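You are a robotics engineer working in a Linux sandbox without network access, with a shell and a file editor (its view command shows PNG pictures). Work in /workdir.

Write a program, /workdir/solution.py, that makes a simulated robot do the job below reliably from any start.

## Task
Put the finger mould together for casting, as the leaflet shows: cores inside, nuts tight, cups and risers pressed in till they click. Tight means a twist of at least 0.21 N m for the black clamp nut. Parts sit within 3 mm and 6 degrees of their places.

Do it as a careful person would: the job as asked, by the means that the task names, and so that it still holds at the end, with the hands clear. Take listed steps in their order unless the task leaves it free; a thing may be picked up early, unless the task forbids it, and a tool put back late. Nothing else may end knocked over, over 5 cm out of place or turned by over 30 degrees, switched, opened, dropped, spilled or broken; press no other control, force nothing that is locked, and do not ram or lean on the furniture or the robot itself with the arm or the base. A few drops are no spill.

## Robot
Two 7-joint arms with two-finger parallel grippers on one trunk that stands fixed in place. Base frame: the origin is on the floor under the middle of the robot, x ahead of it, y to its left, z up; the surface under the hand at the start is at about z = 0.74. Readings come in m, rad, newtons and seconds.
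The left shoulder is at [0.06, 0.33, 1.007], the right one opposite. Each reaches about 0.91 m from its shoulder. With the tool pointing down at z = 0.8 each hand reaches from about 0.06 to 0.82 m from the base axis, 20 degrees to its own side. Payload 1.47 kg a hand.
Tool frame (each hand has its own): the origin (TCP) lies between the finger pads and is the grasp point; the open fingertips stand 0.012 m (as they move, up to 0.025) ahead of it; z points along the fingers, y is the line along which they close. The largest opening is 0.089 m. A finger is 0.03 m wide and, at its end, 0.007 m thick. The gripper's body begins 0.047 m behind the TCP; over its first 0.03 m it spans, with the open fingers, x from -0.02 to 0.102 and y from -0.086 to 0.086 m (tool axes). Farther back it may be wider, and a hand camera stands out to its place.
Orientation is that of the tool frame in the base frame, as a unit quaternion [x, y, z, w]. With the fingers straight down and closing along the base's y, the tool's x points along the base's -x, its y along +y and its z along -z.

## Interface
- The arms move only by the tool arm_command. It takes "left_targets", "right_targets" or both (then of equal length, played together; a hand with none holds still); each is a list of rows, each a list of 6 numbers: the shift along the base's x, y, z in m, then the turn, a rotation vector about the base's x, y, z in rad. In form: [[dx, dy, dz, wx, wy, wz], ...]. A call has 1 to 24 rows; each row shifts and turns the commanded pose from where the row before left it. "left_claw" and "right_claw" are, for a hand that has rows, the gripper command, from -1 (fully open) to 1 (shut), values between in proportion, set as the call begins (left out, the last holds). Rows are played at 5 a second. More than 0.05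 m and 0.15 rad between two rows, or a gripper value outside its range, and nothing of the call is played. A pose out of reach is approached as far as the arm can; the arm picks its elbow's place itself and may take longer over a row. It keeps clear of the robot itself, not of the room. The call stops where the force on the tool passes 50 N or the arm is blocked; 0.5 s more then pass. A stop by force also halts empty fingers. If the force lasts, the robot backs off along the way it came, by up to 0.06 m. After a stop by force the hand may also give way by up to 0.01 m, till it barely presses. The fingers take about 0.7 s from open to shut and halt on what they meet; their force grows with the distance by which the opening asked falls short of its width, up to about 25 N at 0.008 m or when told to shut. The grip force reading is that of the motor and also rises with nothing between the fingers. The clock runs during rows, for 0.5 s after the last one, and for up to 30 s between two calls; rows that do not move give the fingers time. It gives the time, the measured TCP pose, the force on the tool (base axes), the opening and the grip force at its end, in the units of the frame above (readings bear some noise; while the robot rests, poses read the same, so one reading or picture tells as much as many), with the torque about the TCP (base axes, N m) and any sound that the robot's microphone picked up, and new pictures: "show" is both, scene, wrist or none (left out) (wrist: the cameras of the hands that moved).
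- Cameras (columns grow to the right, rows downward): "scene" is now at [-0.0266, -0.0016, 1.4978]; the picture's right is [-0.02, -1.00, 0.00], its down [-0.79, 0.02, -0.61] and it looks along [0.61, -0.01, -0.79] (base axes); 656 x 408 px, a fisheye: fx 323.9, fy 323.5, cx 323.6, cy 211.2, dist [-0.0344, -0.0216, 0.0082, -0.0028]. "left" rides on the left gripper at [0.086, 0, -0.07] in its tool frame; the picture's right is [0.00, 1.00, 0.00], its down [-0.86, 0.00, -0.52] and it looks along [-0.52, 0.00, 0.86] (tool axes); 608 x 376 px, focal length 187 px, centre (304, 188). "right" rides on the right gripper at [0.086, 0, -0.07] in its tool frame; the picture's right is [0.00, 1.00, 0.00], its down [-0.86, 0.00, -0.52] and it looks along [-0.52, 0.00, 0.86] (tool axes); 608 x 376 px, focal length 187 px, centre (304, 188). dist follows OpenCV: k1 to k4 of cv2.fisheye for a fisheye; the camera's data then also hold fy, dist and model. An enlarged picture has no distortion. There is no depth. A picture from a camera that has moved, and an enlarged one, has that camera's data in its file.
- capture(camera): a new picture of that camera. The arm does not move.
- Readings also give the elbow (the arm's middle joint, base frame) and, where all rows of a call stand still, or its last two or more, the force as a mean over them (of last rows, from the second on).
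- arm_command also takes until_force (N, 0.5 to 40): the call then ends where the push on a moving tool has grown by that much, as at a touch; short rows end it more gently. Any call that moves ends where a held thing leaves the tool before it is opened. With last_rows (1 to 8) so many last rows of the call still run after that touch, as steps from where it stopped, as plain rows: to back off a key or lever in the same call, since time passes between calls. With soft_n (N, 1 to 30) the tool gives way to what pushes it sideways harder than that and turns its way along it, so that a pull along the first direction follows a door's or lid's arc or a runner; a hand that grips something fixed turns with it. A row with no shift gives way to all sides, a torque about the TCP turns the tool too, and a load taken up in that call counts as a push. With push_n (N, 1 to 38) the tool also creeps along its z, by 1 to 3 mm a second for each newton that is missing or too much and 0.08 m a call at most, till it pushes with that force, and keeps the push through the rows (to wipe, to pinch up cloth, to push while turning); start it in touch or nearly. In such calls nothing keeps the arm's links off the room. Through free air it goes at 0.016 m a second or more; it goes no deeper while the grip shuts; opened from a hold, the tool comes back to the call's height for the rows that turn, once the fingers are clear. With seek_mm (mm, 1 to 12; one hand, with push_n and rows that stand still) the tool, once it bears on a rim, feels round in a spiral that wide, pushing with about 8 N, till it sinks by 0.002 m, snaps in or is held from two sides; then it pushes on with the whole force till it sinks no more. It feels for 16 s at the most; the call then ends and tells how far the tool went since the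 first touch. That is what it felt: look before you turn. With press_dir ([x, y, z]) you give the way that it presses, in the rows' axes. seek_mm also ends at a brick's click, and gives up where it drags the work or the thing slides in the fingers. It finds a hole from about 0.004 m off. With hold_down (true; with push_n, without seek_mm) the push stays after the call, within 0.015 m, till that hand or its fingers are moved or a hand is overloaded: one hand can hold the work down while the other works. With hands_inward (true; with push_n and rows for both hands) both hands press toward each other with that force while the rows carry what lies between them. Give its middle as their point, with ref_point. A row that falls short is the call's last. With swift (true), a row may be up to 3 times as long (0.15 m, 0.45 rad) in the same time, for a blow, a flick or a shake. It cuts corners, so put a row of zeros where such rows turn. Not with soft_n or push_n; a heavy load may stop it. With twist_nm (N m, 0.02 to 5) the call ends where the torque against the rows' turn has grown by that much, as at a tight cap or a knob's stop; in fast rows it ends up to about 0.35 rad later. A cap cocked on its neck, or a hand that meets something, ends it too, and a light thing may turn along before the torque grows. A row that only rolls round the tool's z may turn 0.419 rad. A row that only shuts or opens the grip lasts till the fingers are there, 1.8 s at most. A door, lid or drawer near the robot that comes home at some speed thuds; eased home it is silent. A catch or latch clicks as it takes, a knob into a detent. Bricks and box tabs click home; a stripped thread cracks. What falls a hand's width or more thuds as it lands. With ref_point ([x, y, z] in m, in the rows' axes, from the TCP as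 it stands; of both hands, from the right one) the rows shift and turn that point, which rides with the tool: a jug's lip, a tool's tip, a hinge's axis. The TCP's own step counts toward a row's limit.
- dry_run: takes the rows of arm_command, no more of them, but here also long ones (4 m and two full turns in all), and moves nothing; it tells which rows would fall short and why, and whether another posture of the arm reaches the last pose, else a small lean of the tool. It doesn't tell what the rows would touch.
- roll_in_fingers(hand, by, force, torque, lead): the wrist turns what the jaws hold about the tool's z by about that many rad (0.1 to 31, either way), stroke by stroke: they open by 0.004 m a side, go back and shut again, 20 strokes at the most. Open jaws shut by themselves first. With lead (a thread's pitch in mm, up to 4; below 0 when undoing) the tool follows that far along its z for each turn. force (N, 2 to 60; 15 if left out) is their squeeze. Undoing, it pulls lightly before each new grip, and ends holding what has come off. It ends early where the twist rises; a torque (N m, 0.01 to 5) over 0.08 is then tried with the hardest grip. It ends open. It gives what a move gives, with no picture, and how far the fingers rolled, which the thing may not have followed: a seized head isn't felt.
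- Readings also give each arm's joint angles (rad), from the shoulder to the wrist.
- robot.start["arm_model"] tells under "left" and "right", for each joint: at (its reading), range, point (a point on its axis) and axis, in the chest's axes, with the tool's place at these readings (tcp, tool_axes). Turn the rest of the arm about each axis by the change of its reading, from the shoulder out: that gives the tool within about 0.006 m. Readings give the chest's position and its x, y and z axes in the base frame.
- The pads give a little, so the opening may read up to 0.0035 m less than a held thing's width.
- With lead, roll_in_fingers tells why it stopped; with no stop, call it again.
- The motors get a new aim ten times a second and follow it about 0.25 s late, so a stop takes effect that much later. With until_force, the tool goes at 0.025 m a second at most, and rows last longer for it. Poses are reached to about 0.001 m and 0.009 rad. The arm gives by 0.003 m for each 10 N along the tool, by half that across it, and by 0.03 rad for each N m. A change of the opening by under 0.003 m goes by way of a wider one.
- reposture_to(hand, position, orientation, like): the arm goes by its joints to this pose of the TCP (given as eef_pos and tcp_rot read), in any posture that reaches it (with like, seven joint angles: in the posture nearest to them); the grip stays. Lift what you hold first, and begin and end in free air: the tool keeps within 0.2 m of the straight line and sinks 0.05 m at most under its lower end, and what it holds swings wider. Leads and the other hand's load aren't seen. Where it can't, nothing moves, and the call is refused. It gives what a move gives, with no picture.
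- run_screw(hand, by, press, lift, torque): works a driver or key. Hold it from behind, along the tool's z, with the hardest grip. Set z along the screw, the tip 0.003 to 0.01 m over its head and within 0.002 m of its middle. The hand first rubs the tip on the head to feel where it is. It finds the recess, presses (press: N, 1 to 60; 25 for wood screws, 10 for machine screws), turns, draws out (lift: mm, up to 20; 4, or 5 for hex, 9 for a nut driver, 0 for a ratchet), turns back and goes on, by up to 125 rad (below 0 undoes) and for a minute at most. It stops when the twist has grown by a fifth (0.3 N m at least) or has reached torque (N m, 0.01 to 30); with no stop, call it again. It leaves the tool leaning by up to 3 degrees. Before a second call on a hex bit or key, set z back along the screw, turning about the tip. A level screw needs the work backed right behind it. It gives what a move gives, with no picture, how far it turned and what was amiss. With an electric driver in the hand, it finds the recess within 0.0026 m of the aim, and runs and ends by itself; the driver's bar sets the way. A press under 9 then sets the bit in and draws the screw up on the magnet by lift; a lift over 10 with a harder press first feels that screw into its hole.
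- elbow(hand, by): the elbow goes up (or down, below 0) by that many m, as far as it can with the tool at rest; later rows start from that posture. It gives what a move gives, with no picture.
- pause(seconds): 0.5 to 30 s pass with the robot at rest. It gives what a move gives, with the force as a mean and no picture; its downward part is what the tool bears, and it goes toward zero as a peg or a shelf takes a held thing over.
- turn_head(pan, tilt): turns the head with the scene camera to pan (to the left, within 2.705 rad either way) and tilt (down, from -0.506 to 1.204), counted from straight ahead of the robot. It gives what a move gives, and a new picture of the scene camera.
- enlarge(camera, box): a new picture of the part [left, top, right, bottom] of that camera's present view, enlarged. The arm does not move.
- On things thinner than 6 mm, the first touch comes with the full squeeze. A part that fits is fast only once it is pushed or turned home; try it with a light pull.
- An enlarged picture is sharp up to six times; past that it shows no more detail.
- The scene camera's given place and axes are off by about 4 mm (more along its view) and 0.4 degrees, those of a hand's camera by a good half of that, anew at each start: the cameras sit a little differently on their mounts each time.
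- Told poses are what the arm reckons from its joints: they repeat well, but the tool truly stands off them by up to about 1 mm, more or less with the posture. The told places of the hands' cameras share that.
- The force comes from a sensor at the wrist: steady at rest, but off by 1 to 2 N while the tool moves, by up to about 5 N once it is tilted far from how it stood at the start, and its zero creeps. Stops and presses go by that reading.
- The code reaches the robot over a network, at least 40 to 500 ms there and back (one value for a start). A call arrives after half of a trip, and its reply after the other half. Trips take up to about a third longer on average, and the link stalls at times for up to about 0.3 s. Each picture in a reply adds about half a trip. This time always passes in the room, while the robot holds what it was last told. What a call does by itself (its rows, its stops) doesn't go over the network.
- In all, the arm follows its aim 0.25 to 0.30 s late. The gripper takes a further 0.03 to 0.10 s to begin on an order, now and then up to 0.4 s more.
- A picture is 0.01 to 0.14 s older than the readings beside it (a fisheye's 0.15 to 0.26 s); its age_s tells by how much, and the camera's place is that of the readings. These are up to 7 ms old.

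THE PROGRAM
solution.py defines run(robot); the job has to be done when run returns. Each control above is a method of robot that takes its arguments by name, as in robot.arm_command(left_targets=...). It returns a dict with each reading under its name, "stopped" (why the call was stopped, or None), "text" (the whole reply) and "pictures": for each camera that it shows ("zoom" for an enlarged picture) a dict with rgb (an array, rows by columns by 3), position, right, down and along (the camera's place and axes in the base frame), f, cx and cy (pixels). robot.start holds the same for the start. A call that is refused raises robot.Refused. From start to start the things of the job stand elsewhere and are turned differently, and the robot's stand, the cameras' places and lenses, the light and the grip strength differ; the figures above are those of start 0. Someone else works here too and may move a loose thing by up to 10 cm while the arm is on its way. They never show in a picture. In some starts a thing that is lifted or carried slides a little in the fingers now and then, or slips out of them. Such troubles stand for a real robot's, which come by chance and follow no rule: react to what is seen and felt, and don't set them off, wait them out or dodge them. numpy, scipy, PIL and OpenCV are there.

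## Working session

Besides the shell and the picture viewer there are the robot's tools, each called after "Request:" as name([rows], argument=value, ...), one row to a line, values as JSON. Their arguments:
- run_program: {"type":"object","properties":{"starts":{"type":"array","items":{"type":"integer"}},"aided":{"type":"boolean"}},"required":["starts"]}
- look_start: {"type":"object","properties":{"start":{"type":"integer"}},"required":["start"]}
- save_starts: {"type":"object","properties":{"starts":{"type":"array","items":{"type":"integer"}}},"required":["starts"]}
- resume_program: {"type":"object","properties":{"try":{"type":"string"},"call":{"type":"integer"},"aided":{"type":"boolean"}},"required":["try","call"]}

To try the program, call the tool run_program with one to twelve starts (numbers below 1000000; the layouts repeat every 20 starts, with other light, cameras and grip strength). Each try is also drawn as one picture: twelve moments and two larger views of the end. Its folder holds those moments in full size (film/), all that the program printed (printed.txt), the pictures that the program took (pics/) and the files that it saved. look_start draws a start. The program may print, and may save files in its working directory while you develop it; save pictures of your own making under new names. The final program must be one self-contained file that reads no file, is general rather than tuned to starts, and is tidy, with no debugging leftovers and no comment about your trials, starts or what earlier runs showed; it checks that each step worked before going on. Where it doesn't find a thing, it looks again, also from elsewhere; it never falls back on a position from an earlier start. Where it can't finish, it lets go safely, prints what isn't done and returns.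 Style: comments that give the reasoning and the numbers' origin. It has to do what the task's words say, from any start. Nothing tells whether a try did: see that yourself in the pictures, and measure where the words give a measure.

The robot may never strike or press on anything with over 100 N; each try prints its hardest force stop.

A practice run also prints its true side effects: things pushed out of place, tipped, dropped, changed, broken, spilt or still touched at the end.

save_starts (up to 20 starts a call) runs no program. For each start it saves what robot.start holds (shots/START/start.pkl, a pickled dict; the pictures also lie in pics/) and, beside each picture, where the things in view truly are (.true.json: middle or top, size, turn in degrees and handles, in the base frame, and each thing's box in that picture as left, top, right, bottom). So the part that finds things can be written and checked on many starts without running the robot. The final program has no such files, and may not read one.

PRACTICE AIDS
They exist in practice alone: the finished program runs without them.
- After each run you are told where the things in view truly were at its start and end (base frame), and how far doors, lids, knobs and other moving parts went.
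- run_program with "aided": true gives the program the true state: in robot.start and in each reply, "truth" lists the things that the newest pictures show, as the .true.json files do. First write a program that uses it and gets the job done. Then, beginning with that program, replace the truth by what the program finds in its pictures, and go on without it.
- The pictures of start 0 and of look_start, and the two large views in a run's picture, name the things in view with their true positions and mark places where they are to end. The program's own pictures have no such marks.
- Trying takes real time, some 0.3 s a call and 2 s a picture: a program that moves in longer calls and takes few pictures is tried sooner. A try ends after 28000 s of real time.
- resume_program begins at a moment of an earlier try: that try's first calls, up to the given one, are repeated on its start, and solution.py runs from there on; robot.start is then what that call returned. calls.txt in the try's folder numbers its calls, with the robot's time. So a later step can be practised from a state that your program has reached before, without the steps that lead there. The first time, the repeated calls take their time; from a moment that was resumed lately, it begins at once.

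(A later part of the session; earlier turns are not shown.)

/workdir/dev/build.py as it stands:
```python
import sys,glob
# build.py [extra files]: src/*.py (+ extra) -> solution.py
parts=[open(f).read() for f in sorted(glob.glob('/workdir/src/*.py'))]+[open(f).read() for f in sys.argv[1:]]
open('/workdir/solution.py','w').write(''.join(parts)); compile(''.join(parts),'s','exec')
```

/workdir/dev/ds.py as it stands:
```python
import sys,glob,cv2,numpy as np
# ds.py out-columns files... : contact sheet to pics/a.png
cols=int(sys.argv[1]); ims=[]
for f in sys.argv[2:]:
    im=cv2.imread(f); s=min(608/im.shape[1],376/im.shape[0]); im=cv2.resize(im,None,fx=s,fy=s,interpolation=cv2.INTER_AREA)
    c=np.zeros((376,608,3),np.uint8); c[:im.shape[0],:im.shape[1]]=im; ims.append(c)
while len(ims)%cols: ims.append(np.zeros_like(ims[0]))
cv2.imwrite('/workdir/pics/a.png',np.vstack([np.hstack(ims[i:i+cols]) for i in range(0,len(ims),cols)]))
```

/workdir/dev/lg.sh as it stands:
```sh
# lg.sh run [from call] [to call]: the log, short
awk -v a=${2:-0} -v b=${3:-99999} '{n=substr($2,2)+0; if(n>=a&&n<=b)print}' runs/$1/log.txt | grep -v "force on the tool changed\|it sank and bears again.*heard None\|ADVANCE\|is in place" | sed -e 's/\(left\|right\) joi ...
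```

```bash
cd /workdir; cat src/b_shapes.py; ls runs | tail -12
```

```text
# ---------------------------------------------------------------------------
# Solids. Their sizes are given in mm; they were measured in calibrated close
# views of the parts.
# ---------------------------------------------------------------------------

class Prism:
    """A convex outline (anticlockwise) drawn out along one axis; its edges may be rounded."""

    def __init__(self, outline, span, axis=2, rounding=0.0, corner=0.0):
        order = np.roll(np.arange(3), 2 - axis)
        lift = lambda u, v, w: np.array([u, v, w])[np.argsort(order)] * MM
        low = np.array([lift(u, v, span[0]) for u, v in outline])
        high = np.array([lift(u, v, span[1]) for u, v in outline])
        along = np.eye(3)[axis]
        sides = unit(np.cross(np.roll(low, -1, 0) - low, along))
        self.normals = np.vstack([sides, along, -along])
        self.offsets = np.r_[np.sum(sides * low, 1), span[1] * MM, -span[0] * MM]
        self.corners = np.vstack([low, high])
        self.rounding, self.corner = rounding * MM, corner * MM
        self.edges = []
        for i in range(len(low)):
            j = (i + 1) % len(low)
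            self.edges += [(low[i], low[j], sides[i], -along), (high[i], high[j], sides[i], along)]
            if not corner:
                self.edges.append((low[j], high[j], sides[i], sides[j]))

    def distance(self, points):
        """Negative inside; outside it is short of the truth near the edges only."""
        return np.max(points @ self.normals.T - self.offsets, -1)

    def roof(self, feet, up):
        """How far along up each line from feet leaves the solid; -1 where it misses."""
        slope = self.normals @ up
        meet = (self.offsets - feet @ self.normals.T) / np.where(np.abs(slope) < 1e-9, 1e-9, slope)
        top = meet[..., slope > -1e-9].min(-1)
        return np.where(top >= meet[..., slope <= -1e-9].max(-1), top, -1)

    def samples(self, step):
        """Rows of edge point, tangent, the two faces' normals and the rounding."""
        rows = []
        for a, b, n1, n2 in self.edges:
            length = np.linalg.norm(b - a) - 2 * max(self.corner, self.rounding)
            count = max(1, round(length / step))
            t = unit(b - a)
            inward = (n1 + n2) * self.rounding / (1 + n1 @ n2)
            for s in ((np.arange(count) + 0.5) / count - 0.5) * length:
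                rows.append(np.r_[(a + b) / 2 + s * t - inward, t, n1, n2, self.rounding])
        return np.array(rows)


def box(x, y, z, **finish):
    return Prism([(x[0], y[0]), (x[1], y[0]), (x[1], y[1]), (x[0], y[1])], z, **finish)


def hexagon_bar(width, flat_width, height, span):
    outline = [(0, -width / 2), (height / 2, -flat_width / 2), (height / 2, flat_width / 2),
               (0, width / 2), (-height / 2, flat_width / 2), (-height / 2, -flat_width / 2)]
    return Prism(outline, span, axis=1)


class Lathe:
    """A round solid: (radius, height) pairs from the bottom up, about an upright axis."""

    def __init__(self, profile, at=(0, 0)):
        self.radii, self.heights = np.array(profile, float).T * MM
        self.at = np.r_[at, 0] * MM
        r = self.radii.max()
        self.corners = self.at + [[x, y, z] for z in self.heights[[0, -1]] for x in (-r, r) for y in (-r, r)]

    def distance(self, points):
        p = points - self.at
        radial = np.hypot(p[..., 0], p[..., 1]) - np.interp(p[..., 2], self.heights, self.radii)
        return np.maximum(radial, np.maximum(self.heights[0] - p[..., 2], p[..., 2] - self.heights[-1]))

    def roof(self, feet, up):
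        levels = (self.corners - feet[0, 0]) @ up
        top = np.full(feet.shape[:2], -1.0)
        for level in np.arange(levels.min(), levels.max() + 0.5 * MM, 0.5 * MM):
            top[self.distance(feet + level * up) < 0.1 * MM] = level
        return top

    def flanks(self, eye, step):
        """Points and tangents of the two lines along which the eye's rays graze each cone."""
        e = eye - self.at
        reach, azimuth = np.hypot(e[0], e[1]), np.arctan2(e[1], e[0])
        rows = []
        for r0, r1, z0, z1 in zip(self.radii, self.radii[1:], self.heights, self.heights[1:]):
            if z1 - z0 < MM:
                continue
            slope = (r1 - r0) / (z1 - z0)
            cosine = (r0 + slope * (e[2] - z0)) / max(reach, 1e-9)
            if abs(cosine) < 1:
                count = max(1, round((z1 - z0) / step))
                s = (np.arange(count)[:, None] + 0.5) / count
                for side in (-1, 1):
                    out = heading(azimuth + side * np.arccos(cosine))
                    run = out * (r1 - r0) + EZ * (z1 - z0)
                    points = self.at + out * r0 + EZ * z0 + s * run
                    rows.append(np.hstack([points, np.tile(unit(run), (count, 1))]))
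        return rows


def ring(x, y, z, radius, step):
    count = max(12, round(2 * np.pi * radius * MM / step))
    a = 2 * np.pi * (np.arange(count) + 0.5) / count
    c, s = np.cos(a), np.sin(a)
    return np.c_[(x + radius * c) * MM, (y + radius * s) * MM, np.full(count, z * MM), -s, c, 0 * a]


class Shape:
    """A union of solids, with sharp rims (x, y, z, radius) that show from above."""

    def __init__(self, name, solids, rims=(), paint=None, step=1.5):
        self.name, self.solids, self.paint, self.step = name, solids, paint, step * MM
        corners = np.vstack([s.corners for s in solids])
        self.low, self.high = corners.min(0), corners.max(0)
        self.middle = (self.low + self.high) / 2
        self.radius = np.linalg.norm(self.high - self.low) / 2
        self.lathes = [s for s in solids if isinstance(s, Lathe)]
        self.rims = np.vstack([ring(*r, min(self.step, 2 * MM)) for r in rims] + [np.empty((0, 6))])
        self.hoops = np.vstack([np.empty((0, 12))] + [self._hoops(s) for s in self.lathes])
        straight = np.vstack([np.empty((0, 13))] + [s.samples(self.step) for s in solids if isinstance(s, Prism)])
        # Where two solids join, an edge of one may lie in or on the other: no edge shows there.
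        tip, n1, n2 = straight[:, :3], straight[:, 6:9], straight[:, 9:12]
        tip = tip + (n1 + n2) * straight[:, 12:] / (1 + np.sum(n1 * n2, 1, keepdims=True))
        free = [self.distance(tip + 0.4 * MM * d) > 0 for d in (n1 - 0.7 * n2, n2 - 0.7 * n1)]
        self.straight = straight[free[0] & free[1]]
        self._fill()

    def _hoops(self, lathe):
        """Rows of point, tangent and both normals for the convex bends of a profile."""
        rz = np.c_[np.r_[0, lathe.radii, 0], np.r_[lathe.heights[0], lathe.heights, lathe.heights[-1]]]
        runs = unit(np.diff(rz, axis=0))
        rows = [np.empty((0, 12))]
        for (r, z), a, b in zip(rz[1:], runs, runs[1:]):
            if a[0] * b[1] - a[1] * b[0] > 0.1:
                hoop = ring(*lathe.at[:2] / MM, z / MM, r / MM, min(self.step, 1.5 * MM))
                out = np.cross(hoop[:, 3:], EZ)
                rows.append(np.hstack([hoop, out * a[1] - EZ * a[0], out * b[1] - EZ * b[0]]))
        return np.vstack(rows)

    def _fill(self):
        """Points on the skin, for clearances, and a few within, where the paint must show."""
        spacing = np.clip(self.radius / 18, 2.5 * MM, 8 * MM)
        skin = []
        for solid in self.solids:
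            low, high = solid.corners.min(0), solid.corners.max(0)
            axes = [np.linspace(a, b, int(np.ceil((b - a) / spacing)) + 1) for a, b in zip(low, high)]
            grid = np.stack(np.meshgrid(*axes), -1).reshape(-1, 3)
            if isinstance(solid, Lathe):
                out = unit((grid - solid.at) * [1, 1, 0])
                wall = np.interp(grid[:, 2], solid.heights, solid.radii)[:, None]
                outside = solid.distance(grid) > 0
                grid[outside] = (solid.at + out * wall + grid[:, 2:] * EZ)[outside]
            skin.append(grid[np.abs(solid.distance(grid)) < 0.2 * MM])
        self.skin = np.vstack(skin)
        lattice = np.random.default_rng(0).uniform(self.low, self.high, (4000, 3))
        self.body = lattice[self.distance(lattice) < -0.8 * MM][:40]

    def distance(self, points):
        return np.min([s.distance(points) for s in self.solids], 0)

    def hides(self, points, eye):
        """Whether this shape stands between each point and the eye (all in its own frame)."""
        rays = eye - points
        rays[np.abs(rays) < 1e-9] = 1e-9
        start = 0.7 * MM / np.linalg.norm(rays, axis=1)
        hidden = np.zeros(len(points), bool)
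        for solid in self.solids:
            if isinstance(solid, Prism):
                slope = rays @ solid.normals.T
                meet = (solid.offsets - 0.25 * MM - solid.rounding / 2 - points @ solid.normals.T) / (slope + 1e-12)
                enter = np.maximum(np.where(slope < 0, meet, 0).max(1), start)
                hidden |= enter < np.where(slope >= 0, meet, 1).min(1)
            else:
                meet = (solid.corners[[0, -1], None] - points) / rays
                enter, leave = np.maximum(meet.min(0).max(1), start), np.minimum(meet.max(0).min(1), 1)
                near = np.flatnonzero(enter < leave)
                t = enter[near, None] + (leave - enter)[near, None] * np.linspace(0, 1, 14)
                depth = solid.distance(points[near, None] + t[..., None] * rays[near, None])
                hidden[near] |= (depth < -0.25 * MM).any(1)
        return hidden

    def outline(self, eye):
        """The edges that show from the eye: points, tangents, and how surely each shows."""
        found = [(self.rims, 1.0)] + [(rows, 1.0) for s in self.lathes for rows in s.flanks(eye, self.step)]
        for rows, rounding in ((self.hoops, np.zeros(len(self.hoops))), (self.straight[:, :12], self.straight[:, 12])):
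            p, t, n1, n2 = np.split(rows, 4, axis=1)
            front1, front2 = np.sum((eye - p) * n1, 1) > 0, np.sum((eye - p) * n2, 1) > 0
            out = unit(np.cross(t, eye - p))
            out *= np.sign(np.sum(out * (n1 + n2), 1, keepdims=True))
            edge = np.hstack([p + out * rounding[:, None], t])
            # A sharp bend between two faces in view shows unless the light on both is alike.
            crease = front1 & front2 & (rounding == 0) & (np.sum(n1 * n2, 1) < 0.55)
            found += [(edge[front1 != front2], 1.0), (edge[crease], 0.6)]
        rows = np.vstack([r for r, _ in found])
        weight = np.concatenate([np.full(len(r), w) for r, w in found])
        seen = ~self.hides(rows[:, :3], eye)
        return rows[seen, :3], rows[seen, 3:], weight[seen]


# The mould's frame has x along the ears and y from the cores' heads to their tips;
# z = 0 is the underside of whichever part is meant.
STUDS = [(-83, 0), (83, 0)]
DOWEL_HOLES = [(-56, 42), (56, 42)]
LANES = (-34, 0, 34)
CUP_HOLES = [(x, -28) for x in LANES]
RISER_HOLES = [(x, 34) for x in LANES]
PLATE_TOP, HALF_TOP, STUD_TOP = 10, 16, 66
HALF_SOLIDS = [box((-66, 66), (-58, 58), (0, HALF_TOP), corner=5),
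               box((-102, 102), (-19, 19), (0, HALF_TOP), corner=6)]
HALF_RIMS = [(*p, HALF_TOP, 4.6) for p in STUDS] + [(*p, HALF_TOP, 5.2) for p in DOWEL_HOLES]

PLATE = Shape("clamp plate", [box((-104.8, 104.8), (-54.9, 54.9), (0, PLATE_TOP))]
              + [Lathe([(3.9, PLATE_TOP), (3.9, STUD_TOP - 1.8), (2.9, STUD_TOP)], p) for p in STUDS], step=4)
ORANGE = Shape("orange half", HALF_SOLIDS, HALF_RIMS, "orange", step=4)
GREY = Shape("grey half", HALF_SOLIDS, HALF_RIMS + [(*p, HALF_TOP, 5.1) for p in CUP_HOLES]
             + [(*p, HALF_TOP, 3.6) for p in RISER_HOLES], "grey", step=4)
DOWEL = Shape("dowel", [Lathe([(3.7, 0), (5, 2.2), (5, 33.8), (3.7, 36)])], paint="grey")
WASHER = Shape("washer", [Lathe([(13.45, 0), (14, 0.55), (14, 8.2), (13.3, 8.9)])],
               [(0, 0, 8.9, 5.15), (0, 0, 8.9, 13.3), (0, 0, 8.2, 14)], "grey")
NUT = Shape("nut", [Lathe([(8.8, 0), (8.8, 7)]), Lathe([(14.7, 7), (14.7, 19), (15.2, 19), (15.2, 19.9)]),
                    Prism([16 * heading(a)[:2] for a in (np.arange(8) + 0.5) * np.pi / 4], (7, 19))],
            [(0, 0, 19.9, 4.9)], "black")
CUP = Shape("cup", [Lathe([(3.7, 0), (5, 2), (5, 7), (8, 7), (8, 11.7), (13.45, 20.7), (13.45, 37)])],
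            [(0, 0, 37, 11.9)], "grey")
RISER = Shape("riser", [Lathe([(2.4, 0), (3.45, 2), (3.45, 7.2), (6.45, 7.2), (6.45, 42.3), (5.85, 42.9)])],
              [(0, 0, 42.9, 5.85), (0, 0, 42.9, 3.15)], "red")
# A core's frame has its origin on its axis, half way along, and y toward the tip.
CORE = Shape("core", [box((-7.9, 7.9), (-66, -50.5), (-6.7, 11.1), rounding=1.8),
                      hexagon_bar(10.4, 6.3, 8, (-50.5, -31)), hexagon_bar(6.2, 2.2, 8, (-31, 66))]
             + [box((-6.3, 6.3), (y - 2.4, y + 2.4), (-5.1, 5.1), rounding=1.1) for y in np.linspace(-30.8, 49.4, 8)],
             paint="blue", step=2.5)
CORE_HEAD, CORE_LENGTH = Shape("core's head", CORE.solids[:1]), 0.132

# The rack has two rails for cores and a block with a row of holes each for risers and cups.
RACK_TOP, BLOCK_TOP = 21.4, 15.7
RISER_RESTS, CUP_RESTS = ([(x, y) for y in (-60, 0, 60)] for x in (71.5, 128.5))
DOWEL_RESTS = [(-26, 0), (26, 0)]
RACK = Shape("rack", [box((-131.5, 157), (-94.5, 94.5), (0, 9.2)), box((53.4, 150.3), (-85, 85), (9.2, RACK_TOP))]
             + [box((x - 4, x + 4), (-85, 85), (9.2, 22.5)) for x in (-79.7, 22.3)],
             [(*p, RACK_TOP, 4.2) for p in RISER_RESTS] + [(*p, RACK_TOP, 5.6) for p in CUP_RESTS], step=6)
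BLOCK = Shape("dowel block", [box((-50, 50), (-20, 20), (0, BLOCK_TOP))],
              [(*p, BLOCK_TOP, 5.7) for p in DOWEL_RESTS], "grey", step=3)
# Where parts may stand in those holes.
SEATS = {(BLOCK, DOWEL): [(*p, 4) for p in DOWEL_RESTS], (RACK, CUP): [(*p, RACK_TOP - 7) for p in CUP_RESTS],
         (RACK, RISER): [(*p, RACK_TOP - 7) for p in RISER_RESTS]}

# The leaflet is a tent card; its frame has the origin in the middle of its front foot.
LEAFLET = Shape("leaflet", [Prism([(0, 0), (262, 170), (0, 300)], (-210, 210), axis=1)], step=10)

# A finger's frame has its origin in the middle of the pad's far edge, and y pointing outward.
FINGER = Shape("finger", [box((-15.5, 15.5), (0, 7), (-40, 0)),
                          Prism([(7, 0), (7, -62), (36, -62), (14, -8)], (-8, 8), axis=0)])
PALM = Shape("palm", [Prism([(-47, -22), (-47, 22), (-165, 38), (-165, -38)], (-52, 52), axis=1)])
013_start0
014_start0
015_start0
016_start0
017_start0
017_start13
017_start5
017_start7
018_start11
018_start14
018_start6
018_start8
```

```bash
cd /workdir; W=200 sh dev/lg.sh 018_start6 0 400 | grep -v "calibrate\|^ *[0-9]* c[0-9]* *\. arm" | cut -c1-200 | head -90
```

```text
 19 c15 stock cpu 22 rack:0.84 dowel block:0.93 clutter:1.00 clutter:1.00 clutter:1.00 leaflet:1.00 clamp plate:1.00 orange half:0.78 grey half:0.99 nut:0.79 nut:0.74 riser:0.73 riser:0.72 riser:0.67 
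 52 c17 match orange half 0.95 [328.8 412. 740.3] yaw -84.1 z [-0.002, -0.0, 1.0] moved [7.5 -2.33 0.31] true[0.82 1. 0.31]
 55 c19 match grey half 0.83 [512.6 403.8 740.3] yaw -106.9 z [0.001, 0.001, 1.0] moved [8.5 -2.83 0.26] true[0.63 0.84 0.26]
 59 c21 match clamp plate 0.98 [474.9 155. 739.4] yaw -90.0 z [0.002, -0.001, 1.0] moved [8.48 -3.77 -0.6 ] true[-0.01 0.01 -0.6 ]
 74 c25 match dowel block 0.89 [293.9 155.4 739.5] yaw 90.0 z [-0.001, -0.002, 1.0] moved [8.34 -2.95 -0.46] 
 80 c28 match rack 0.93 [397.9 -91.1 739.4] yaw 7.0 z [-0.005, -0.0, 1.0] moved [10.39 -5.12 -0.52] 
 80 c28 stand [8.89 -8.11 3.53] [-5.1 -3.02 0.59]
 94 c33 roll [[2.77, 2.32, 2.06, 1.71], [2.69, 1.56, 2.68, 1.46]]
 94 c33 seen core 0.88 [384. -248.9 745.8] yaw 113.8 z [-0.019, 0.023, 1.0] moved [-1.21 -0.31 0.28] true[1.97 0.16 0.05]
 104 c37 roll [[2.8, 2.26, 2.06, 1.96], [2.63, 1.39, 1.72, 1.46]]
 104 c37 seen core 0.91 [333.1 268. 756.7] yaw -81.1 z [-0.992, -0.125, 0.005] moved [-0.05 -0.82 1.61] true[1.91 -0.23 -0.25]
 112 c41 roll [[2.01, 1.93, 1.57, 1.46], [1.92, 2.66, 0.92, 1.84]]
 112 c41 seen core 0.65 [414. -139.2 763.2] yaw 23.7 z [-0.102, 0.109, 0.989] moved [-0.44 0.26 3.49] true[2.8 0.03 1.33]
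 112 c41 PRINT moving a core out of the way
 112 c41 TAKE core [333.1 268. 756.7] yaw -81.1 z [-0.992, -0.125, 0.005]
 120 c45 seen core 0.92 [332.7 267.4 755.6] yaw -81.2 z [-0.991, -0.136, 0.002] moved [-0.38 -0.64 -1.16] true[1.53 -0.87 -1.42]
 133 c52 took right grip 35 open 0.01 cpu 1.1
 133 c52 SET DOWN [360.9 -125. 758.8] yaw -0.0 z [0.97, -0.0, -0.242] cost 7.2 tool [366.2 -151. 780.2] yaw -90.0 z [-0.242, 0.0, -0.97]
 142 c55 in hand 0.83 shift [0.8 -0. -1.49] turn [-0.45 11.63 -1.29] open 0.01 true[1.77 -0.51 0.28]
 148 c57 lower short -0.8 off [0.27 0.28] F [-0.1 -0.2 -0.2] M [-0.01 -0.01 0.01] [0.05 0.01 -0.03]
 171 c65 roll [[2.8, 1.39, 1.84, 2.11], [2.02, 1.72, 1.21, 1.52]]
 171 c65 seen core 0.90 [361.1 -125.1 756.3] yaw -9.8 z [1.0, 0.018, -0.022] moved [0.25 -0.07 -0.09] true[1.25 -0.07 0.24]
 171 c65 PRINT moving a cup out of the way
 171 c65 TAKE cup [394.7 106. 740. ] yaw -0.0
 193 c73 seen cup 0.96 [394.3 105.4 740. ] yaw 0.0 moved [-0.34 -0.58 0. ] true[1.35 -0.55 0.5 ]
 207 c81 took right grip 0 open 0.0265 cpu 1.5
 207 c81 SET DOWN [329. 274. 740.] yaw -120.0 cost 9.0 tool [329. 274. 787.1] yaw 60.0 z [0.0, 0.0, -1.0]
 211 c83 in hand 0.80 shift [-0.45 0.1 -0.12] turn [4.51 2.09 -0.02] open 0.0265 true[0.72 -1.1 -0.9 ]
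 217 c85 lower short -0.5 off [0.38 0.66] F [-0.2 -0.2 0.6] M [0.02 -0.02 -0.01] [0.03 -0.02 -0.01]
 226 c89 match clamp plate 0.76 [476.9 153.3 739.3] yaw -90.1 z [-0.004, -0.003, 1.0] moved [1.83 -1.87 -0.72] true[1.76 -1.84 -0.72]
 226 c89 TAKE orange half [328.8 412. 740.3] yaw -84.1 z [-0.002, -0.0, 1.0]
 231 c93 match orange half 0.95 [329.4 410.1 740.2] yaw -84.3 z [-0.002, -0.004, 1.0] moved [0.52 -1.91 -0.07] true[1.34 -0.91 0.24]
 231 c93 seen orange half 0.95 [329.3 410.1 740. ] yaw -84.3 moved [0.52 -1.91 -0.31] true[1.34 -0.91 0. ]
 244 c100 took right grip 0 open 0.0381 cpu 0.3
 244 c100 PUT IN cost 0.1 tool [476.8 68.3 776.3] yaw 89.9
 247 c102 match clamp plate 0.93 [476.6 154.3 740. ] yaw -90.3 z [0.003, -0.003, 1.0] moved [-0.2 0.91 0.05] true[1.68 -0.82 0.05]
 251 c104 in hand 0.90 shift [0.49 -0. 0.1 ] turn [-0.75 6.29 1.93] open 0.0381 true[1.35 -0.99 0.63]
 257 c106 lower short 39.9 off [-0.09 0.13] F [0. 1. -2.4] M [-0.16 0.06 -0.01] [-0.18 0.02 -0.02]
 265 c107 . seek: [-0.0012, 0.0005, -0.04] 
 270 c110 check 0.96 off [-0.58 0.78 0.27] z [0. -0.01 1. ] true[1.89 -1.73 -0. ]
 270 c110 TAKE dowel [360.1 148.2 740. ] yaw -0.1
 276 c114 seen dowel 0.91 [359.8 147.5 740. ] yaw 0.1 moved [-0.31 -0.7 -0. ] true[0.78 -0.46 0. ]
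 288 c121 took right grip 0 open 0.01 cpu 0.3
 288 c121 PUT IN cost 0.0 tool [518.8 97.2 796. ] yaw 44.9
 291 c123 match orange half 0.90 [476.3 154.5 749.7] yaw -90.1 z [-0.003, -0.005, 1.0] moved [-0.63 1.21 -0.26] true[1.26 -0.52 -0.26]
 291 c124 in hand 0.89 shift [-0.08 0.17 -0.02] turn [7.97 5.22 -0.05] open 0.01 true[0.53 -1.06 0.21]
 298 c126 lower short 0.0 off [-0.26 -0.16] F [-1.7 -1.1 1.9] M [0.01 -0.05 -0.01] [-0.06 -0.01 -0.02]
 302 c129 check 0.98 off [-0.13 -0. -0.12] z [0. -0. 1.] true[1.16 -0.58 -0. ]
 302 c129 TAKE dowel [391.9 44.7 740. ] yaw 0.0
 318 c135 seen dowel 0.96 [389.8 45.2 740. ] yaw -0.1 moved [-2.09 0.46 0. ] true[-0.19 0.16 0. ]
 330 c142 took left grip 0 open 0.01 cpu 0.4
 330 c142 PUT IN cost 0.0 tool [518.4 210.4 796. ] yaw -15.1
 334 c144 match orange half 0.89 [475.6 155. 750.2] yaw -90.1 z [-0.003, 0.002, 1.0] moved [-0.72 0.54 0.2 ] true[0.56 0.06 0.2 ]
 334 c145 in hand 0.94 shift [-0.23 -0.17 -0.13] turn [-6.6 9.21 0.05] open 0.01 true[0.49 0.64 0.11]
 340 c147 lower short 0.3 off [-0.33 0.44] F [-0.4 -0.4 0.9] M [0.01 -0.06 0. ] [0.02 -0.04 -0.02]
 344 c150 check 0.98 off [0.08 0.39 0.08] z [0.01 0. 1. ] true[-0.28 -0.05 -0. ]
 344 c150 TAKE core [414. -139.2 763.2] yaw 23.7 z [-0.102, 0.109, 0.989]
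 360 c155 seen core 0.18 [411.1 -142.6 761.2] yaw 25.4 z [-0.085, 0.095, 0.992] moved [-2.87 -3.45 -2. ] true[15.93 0.58 8.34]
 360 c155 PRINT core: it isn't where it seemed to be
 367 c165 stock cpu 15 rack:0.93 dowel block:0.89 clutter:1.00 clutter:1.00 clutter:1.00 leaflet:1.00 clamp plate:1.00 orange half:1.00 dowel:1.00 dowel:1.00 grey half:0.83 nut:0.92 nut:0.75 riser:0.7
 396 c169 roll [[2.76, 1.94, 1.87, 1.6], [2.52, 1.74, 1.56, 1.49]]
 396 c169 seen core 0.88 [398. -142.6 755.7] yaw -37.0 z [-0.969, -0.247, 0.015] moved [-1.3 -0.65 0.74] true[0.87 -0.18 0.72]
 396 c169 TAKE core [384. -248.9 745.8] yaw 113.8 z [-0.019, 0.023, 1.0]
 406 c173 seen core 0.85 [382.3 -249.1 745. ] yaw 113.2 z [-0.023, -0.001, 1.0] moved [-1.75 -0.24 -0.82] true[0.22 -0.08 -0.77]
 420 c179 seen core 0.86 [382.4 -247.7 746.6] yaw 113.3 z [-0.001, 0.001, 1.0] moved [0.2 1.33 1.6 ] true[0.42 1.26 0.82]
 436 c185 seen core 0.83 [382.6 -249.1 745.3] yaw 113.2 z [-0.019, -0.015, 1.0] moved [0.09 -1.41 -1.35] true[0.52 -0.15 -0.53]
 451 c191 seen core 0.86 [382.5 -247.9 746.3] yaw 113.3 z [-0.004, 0.001, 1.0] moved [0.01 1.26 1.06] true[0.53 1.11 0.53]
 467 c197 seen core 0.82 [384.6 -248.3 746.9] yaw 113.1 z [-0.025, -0.008, 1.0] moved [1.98 -0.4 0.53] true[2.51 0.71 1.05]
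 484 c203 seen core 0.84 [382.7 -248.1 743.6] yaw 113.3 z [-0.049, -0.024, 0.999] moved [-1.91 0.19 -3.24] true[0.6 0.9 -2.18]
 498 c209 seen core 0.86 [383. -249.1 745.6] yaw 113.1 z [-0.025, -0.005, 1.0] moved [0.39 -0.96 2.01] true[0.99 -0.06 -0.17]
 514 c215 seen core 0.86 [382.3 -248.1 746.6] yaw 113.3 z [-0.004, 0.0, 1.0] moved [-0.67 0.96 0.97] true[0.32 0.9 0.8 ]
 529 c221 seen core 0.85 [382.7 -249.1 745.2] yaw 113.2 z [-0.021, -0.012, 1.0] moved [0.36 -1.04 -1.4 ] true[0.68 -0.15 -0.6 ]
 544 c227 seen core 0.86 [382.4 -248. 746.7] yaw 113.3 z [0.003, 0.002, 1.0] moved [-0.27 1.15 1.54] true[0.42 1. 0.94]
 558 c233 seen core 0.86 [383.3 -249. 745.6] yaw 113.1 z [-0.024, -0.005, 1.0] moved [0.79 -1.02 -1.18] true[1.21 -0.02 -0.24]
 574 c239 seen core 0.86 [382.5 -248.1 746.4] yaw 113.3 z [0.003, -0.001, 1.0] moved [-0.67 0.88 0.84] true[0.54 0.86 0.59]
 574 c239 PRINT core: no grasp is in reach
 586 c250 stock cpu 16 rack:0.93 dowel block:0.89 clutter:1.00 clutter:1.00 clutter:1.00 leaflet:1.00 clamp plate:1.00 orange half:1.00 dowel:1.00 dowel:1.00 grey half:0.83 nut:0.92 riser:0.74 nut:0.7
 586 c250 TAKE core [382.5 -248.1 746.4] yaw 113.3 z [0.003, -0.001, 1.0]
 617 c254 seen core 0.85 [385.1 -248.1 746.9] yaw 113.1 z [-0.026, -0.009, 1.0] moved [2.53 -0.01 0.51] true[3.07 0.85 1.1 ]
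 633 c260 seen core 0.87 [382.8 -248.1 744.1] yaw 113.3 z [-0.045, -0.023, 0.999] moved [-2.34 0.01 -2.82] true[0.73 0.87 -1.72]
 648 c266 seen core 0.85 [382.8 -249.1 745.3] yaw 113.1 z [-0.023, -0.009, 1.0] moved [0.06 -0.94 1.2 ] true[0.79 -0.07 -0.51]
 663 c272 seen core 0.87 [382.6 -248.2 746.9] yaw 113.3 z [0.001, 0.002, 1.0] moved [-0.17 0.85 1.57] true[0.62 0.78 1.05]
 677 c278 seen core 0.86 [384.8 -248.2 746.7] yaw 113.1 z [-0.026, -0.01, 1.0] moved [2.17 -0.02 -0.15] true[2.79 0.77 0.9 ]
 692 c284 seen core 0.85 [382.6 -248.1 743.6] yaw 113.3 z [-0.049, -0.023, 0.999] moved [-2.33 0.07 -3.08] true[0.46 0.84 -2.18]
 706 c292 took left grip 2 open 0.0159 cpu 2.5
 706 c292 PUT IN cost 0.3 tool [415.8 189.2 795.1] yaw -0.1
 714 c295 match orange half 0.85 [475.9 155.6 750.6] yaw -90.1 z [-0.005, 0.003, 1.0] moved [0.27 0.57 0.64] true[0.86 0.61 0.64]
 714 c296 in hand 0.81 shift [-1.9 -0.04 0.81] turn [1.69 76.68 -4.64] open 0.0159 true[0.38 0.19 1.25]
 722 c298 lower short 0.3 off [-0. -0.33] F [-1.4 0.3 2.1] M [-0.03 -0.02 -0.01] [-0.01 -0.19 0.01]
 725 c301 check 0.84 off [1.3 0.06 0.86] z [-0.02 -0. 1. ] true[-0.95 0.6 0.2 ]
```

```bash
cd /workdir; W=200 sh dev/lg.sh 018_start6 302 9999 | grep -v "calibrate\|^ *[0-9]* c[0-9]* *\. arm" | cut -c1-160 | awk 'NR<=45'; ls runs/018_start6 | grep "^d0\(04\|06\|15\|16\)"
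```

```text
 735 c305 seen core 0.95 [401. -140.5 752.5] yaw -112.6 z [-0.99, -0.136, -0.018] moved [2.99 2.39 -3.23] true[-0.14 0.21 -2.5 ]
 735 c305 PRINT core: no hand can get at it
 745 c316 stock cpu 20 rack:0.93 dowel block:0.89 clutter:1.00 clutter:1.00 clutter:1.00 leaflet:1.00 clamp plate:1.00 orange half:1.00 dowel:1.00 dowel:1.00 co
 745 c316 comb core
 776 c319 find_near core [0.29 0.54 0.74] False
 780 c321 find_near core [0.47 0.54 0.74] False
 784 c323 find_near core [0.65 0.54 0.74] False
 788 c325 find_near core [0.29 0.35 0.74] False
 792 c327 find_near core [0.47 0.35 0.74] False
 796 c329 find_near core [0.65 0.35 0.74] False
 809 c333 find_near core [0.29 0.16 0.74] False
 812 c335 find_near core [0.47 0.16 0.74] False
 826 c339 find_near core [0.65 0.16 0.74] False
 831 c341 find_near core [0.29 -0.03 0.74] False
 835 c343 find_near core [0.47 -0.03 0.74] False
 838 c345 find_near core [0.65 -0.03 0.74] False
 843 c347 find_near core [0.29 -0.22 0.74] False
 846 c349 find_near core [0.47 -0.22 0.74] False
 860 c353 find_near core [0.65 -0.22 0.74] False
 865 c355 find_near core [0.29 -0.41 0.74] False
 869 c357 find_near core [0.47 -0.41 0.74] False
 873 c359 find_near core [0.65 -0.41 0.74] False
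 873 c359 TAKE core [361.1 -125.1 756.3] yaw -9.8 z [1.0, 0.018, -0.022]
 892 c366 seen core 0.92 [359.7 -124.2 756.5] yaw -40.9 z [1.0, 0.012, -0.009] moved [-1.38 0.87 0.25] true[-0.13 0.8 0.5 ]
 906 c373 took left grip 19 open 0.01 cpu 2.4
 906 c373 SET DOWN [598.2 273. 747.9] yaw 180.0 z [-1.0, 0.0, -0.0] cost 16.4 tool [598.2 254. 769.9] yaw 90.0
 915 c376 in hand 0.77 shift [0.56 0.09 0.07] turn [-0.38 -5.82 -3.02] open 0.01 true[0.91 -0.76 0.45]
 921 c378 lower short 0.1 off [0.59 -0.53] F [0.1 0.2 0.5] M [-0.09 -0.01 0. ] [-0.06 0.01 -0.01]
 925 c380 TAKE core [598.2 273. 747.9] yaw 180.0 z [-1.0, 0.0, -0.0]
 933 c384 roll [[2.73, 2.08, 1.87, 1.95], [2.69, 1.76, 1.81, 1.7]]
 933 c384 seen core 0.86 [599.1 272.9 747.6] yaw 26.4 z [-1.0, 0.014, 0.004] moved [0.93 -0.09 -0.31] true[-0.07 -0.09 0.59]
 949 c390 seen core 0.97 [600.3 274.5 746.2] yaw -128.9 z [-1.0, 0.003, -0.026] moved [1.21 1.58 -1.43] true[1.13 1.49 -0.84]
 965 c396 seen core 0.91 [599. 274.8 745.7] yaw -139.8 z [-1.0, 0.004, -0.007] moved [-1.32 0.28 -0.49] true[-0.18 1.77 -1.33]
 982 c402 seen core 0.95 [599.9 274.4 746.4] yaw -131.0 z [-1.0, 0.003, -0.027] moved [0.88 -0.35 0.68] true[0.7 1.42 -0.65]
 998 c408 seen core 0.91 [598.8 275.1 745.3] yaw -139.2 z [-1.0, 0.005, -0.014] moved [-1.05 0.64 -1.12] true[-0.35 2.07 -1.78]
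 1012 c415 took left grip 15 open 0.01 cpu 7.3
 1012 c415 SET DOWN [598.2 273. 747.9] yaw 180.0 z [-1.0, 0.0, -0.0] cost 16.3 tool [598.2 254. 769.9] yaw -90.0
 1015 c417 in hand 0.89 shift [0.46 -0.17 -2.01] turn [-1.88 22.74 -2.74] open 0.01 true[-0.1 1.91 -0.48]
 1021 c419 lower short -0.6 off [0.37 0.43] F [-0.1 0.6 0.5] M [-0.06 -0.04 -0.01] [-0.08 -0.01 -0.01]
 1025 c421 TAKE core [598.2 273. 747.9] yaw 180.0 z [-1.0, 0.0, -0.0]
 1033 c425 roll [[2.76, 2.27, 1.98, 1.97], [2.68, 1.86, 1.78, 1.75]]
 1033 c425 seen core 0.88 [599.1 271.8 747.6] yaw -43.8 z [-1.0, 0.018, 0.002] moved [0.93 -1.18 -0.3 ] true[0.93 -0.18 0.6 ]
 1051 c431 seen core 0.97 [599.9 273.5 746.4] yaw -134.5 z [-1.0, 0.002, -0.029] moved [0.8 1.68 -1.23] true[1.73 1.5 -0.63]
 1070 c438 seen core 0.92 [598.5 273.7 745.8] yaw -161.3 z [-1.0, 0.004, -0.01] moved [-1.43 0.18 -0.54] true[0.3 1.68 -1.17]
 1087 c444 seen core 0.93 [600.1 273.7 746.3] yaw -139.5 z [-0.999, 0.002, -0.037] moved [1.58 0.02 0.43] true[1.88 1.7 -0.75]
d0041_seen_core.jpg
d0045_seen_core.jpg
d0065_seen_core.jpg
d0150_check_dowel.jpg
d0155_seen_core.jpg
d0165_survey.jpg
d0169_seen_core.jpg
```

```bash
cd /workdir; python3 dev/ds.py 2 runs/018_start6/d0041_seen_core.jpg runs/018_start6/d0065_seen_core.jpg runs/018_start6/d0155_seen_core.jpg runs/018_start6/d0169_seen_core.jpg runs/018_start6/d0305_seen_core.jpg runs/018_start6/d0390_seen_core.jpg; cat dev/dl.py; cat dev/resume.py
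```

```text
exec(open('dev/lib.py').read())
_src=open('dev/dbg.py').read()
import pickle as _pickle, io as _io
exec(_src[_src.index('def _view('):_src.index('def _wrap(')])
def ld(f): return _load(open(f,'rb').read())
KEY={"orange half": "orange", "grey half": "grey", "clamp plate": "plate", "rack": "board"}
def true_of(d,thing):
    key=KEY.get(thing.shape.name,thing.shape.name)
    c=[t for t in d['truth'] if key in t['name'] and not (key=='dowel' and 'block' in t['name'])]
    if not c: return None
    t=min(c,key=lambda t:np.linalg.norm(t['centre']-thing.middle))
    return t if np.linalg.norm(t['centre']-thing.middle)<.008 else None
import sys,zlib,base64,subprocess
# resume.py runs/X/sNNNN.pkl : build a debug solution that goes on from that state
open('/tmp/res.py','w').write('_RESUME = %r\n'%base64.b64encode(zlib.compress(open(sys.argv[1],'rb').read())).decode())
subprocess.run(['python3','/workdir/dev/build.py','/workdir/dev/dbg.py','/tmp/res.py',*sys.argv[2:]])
```

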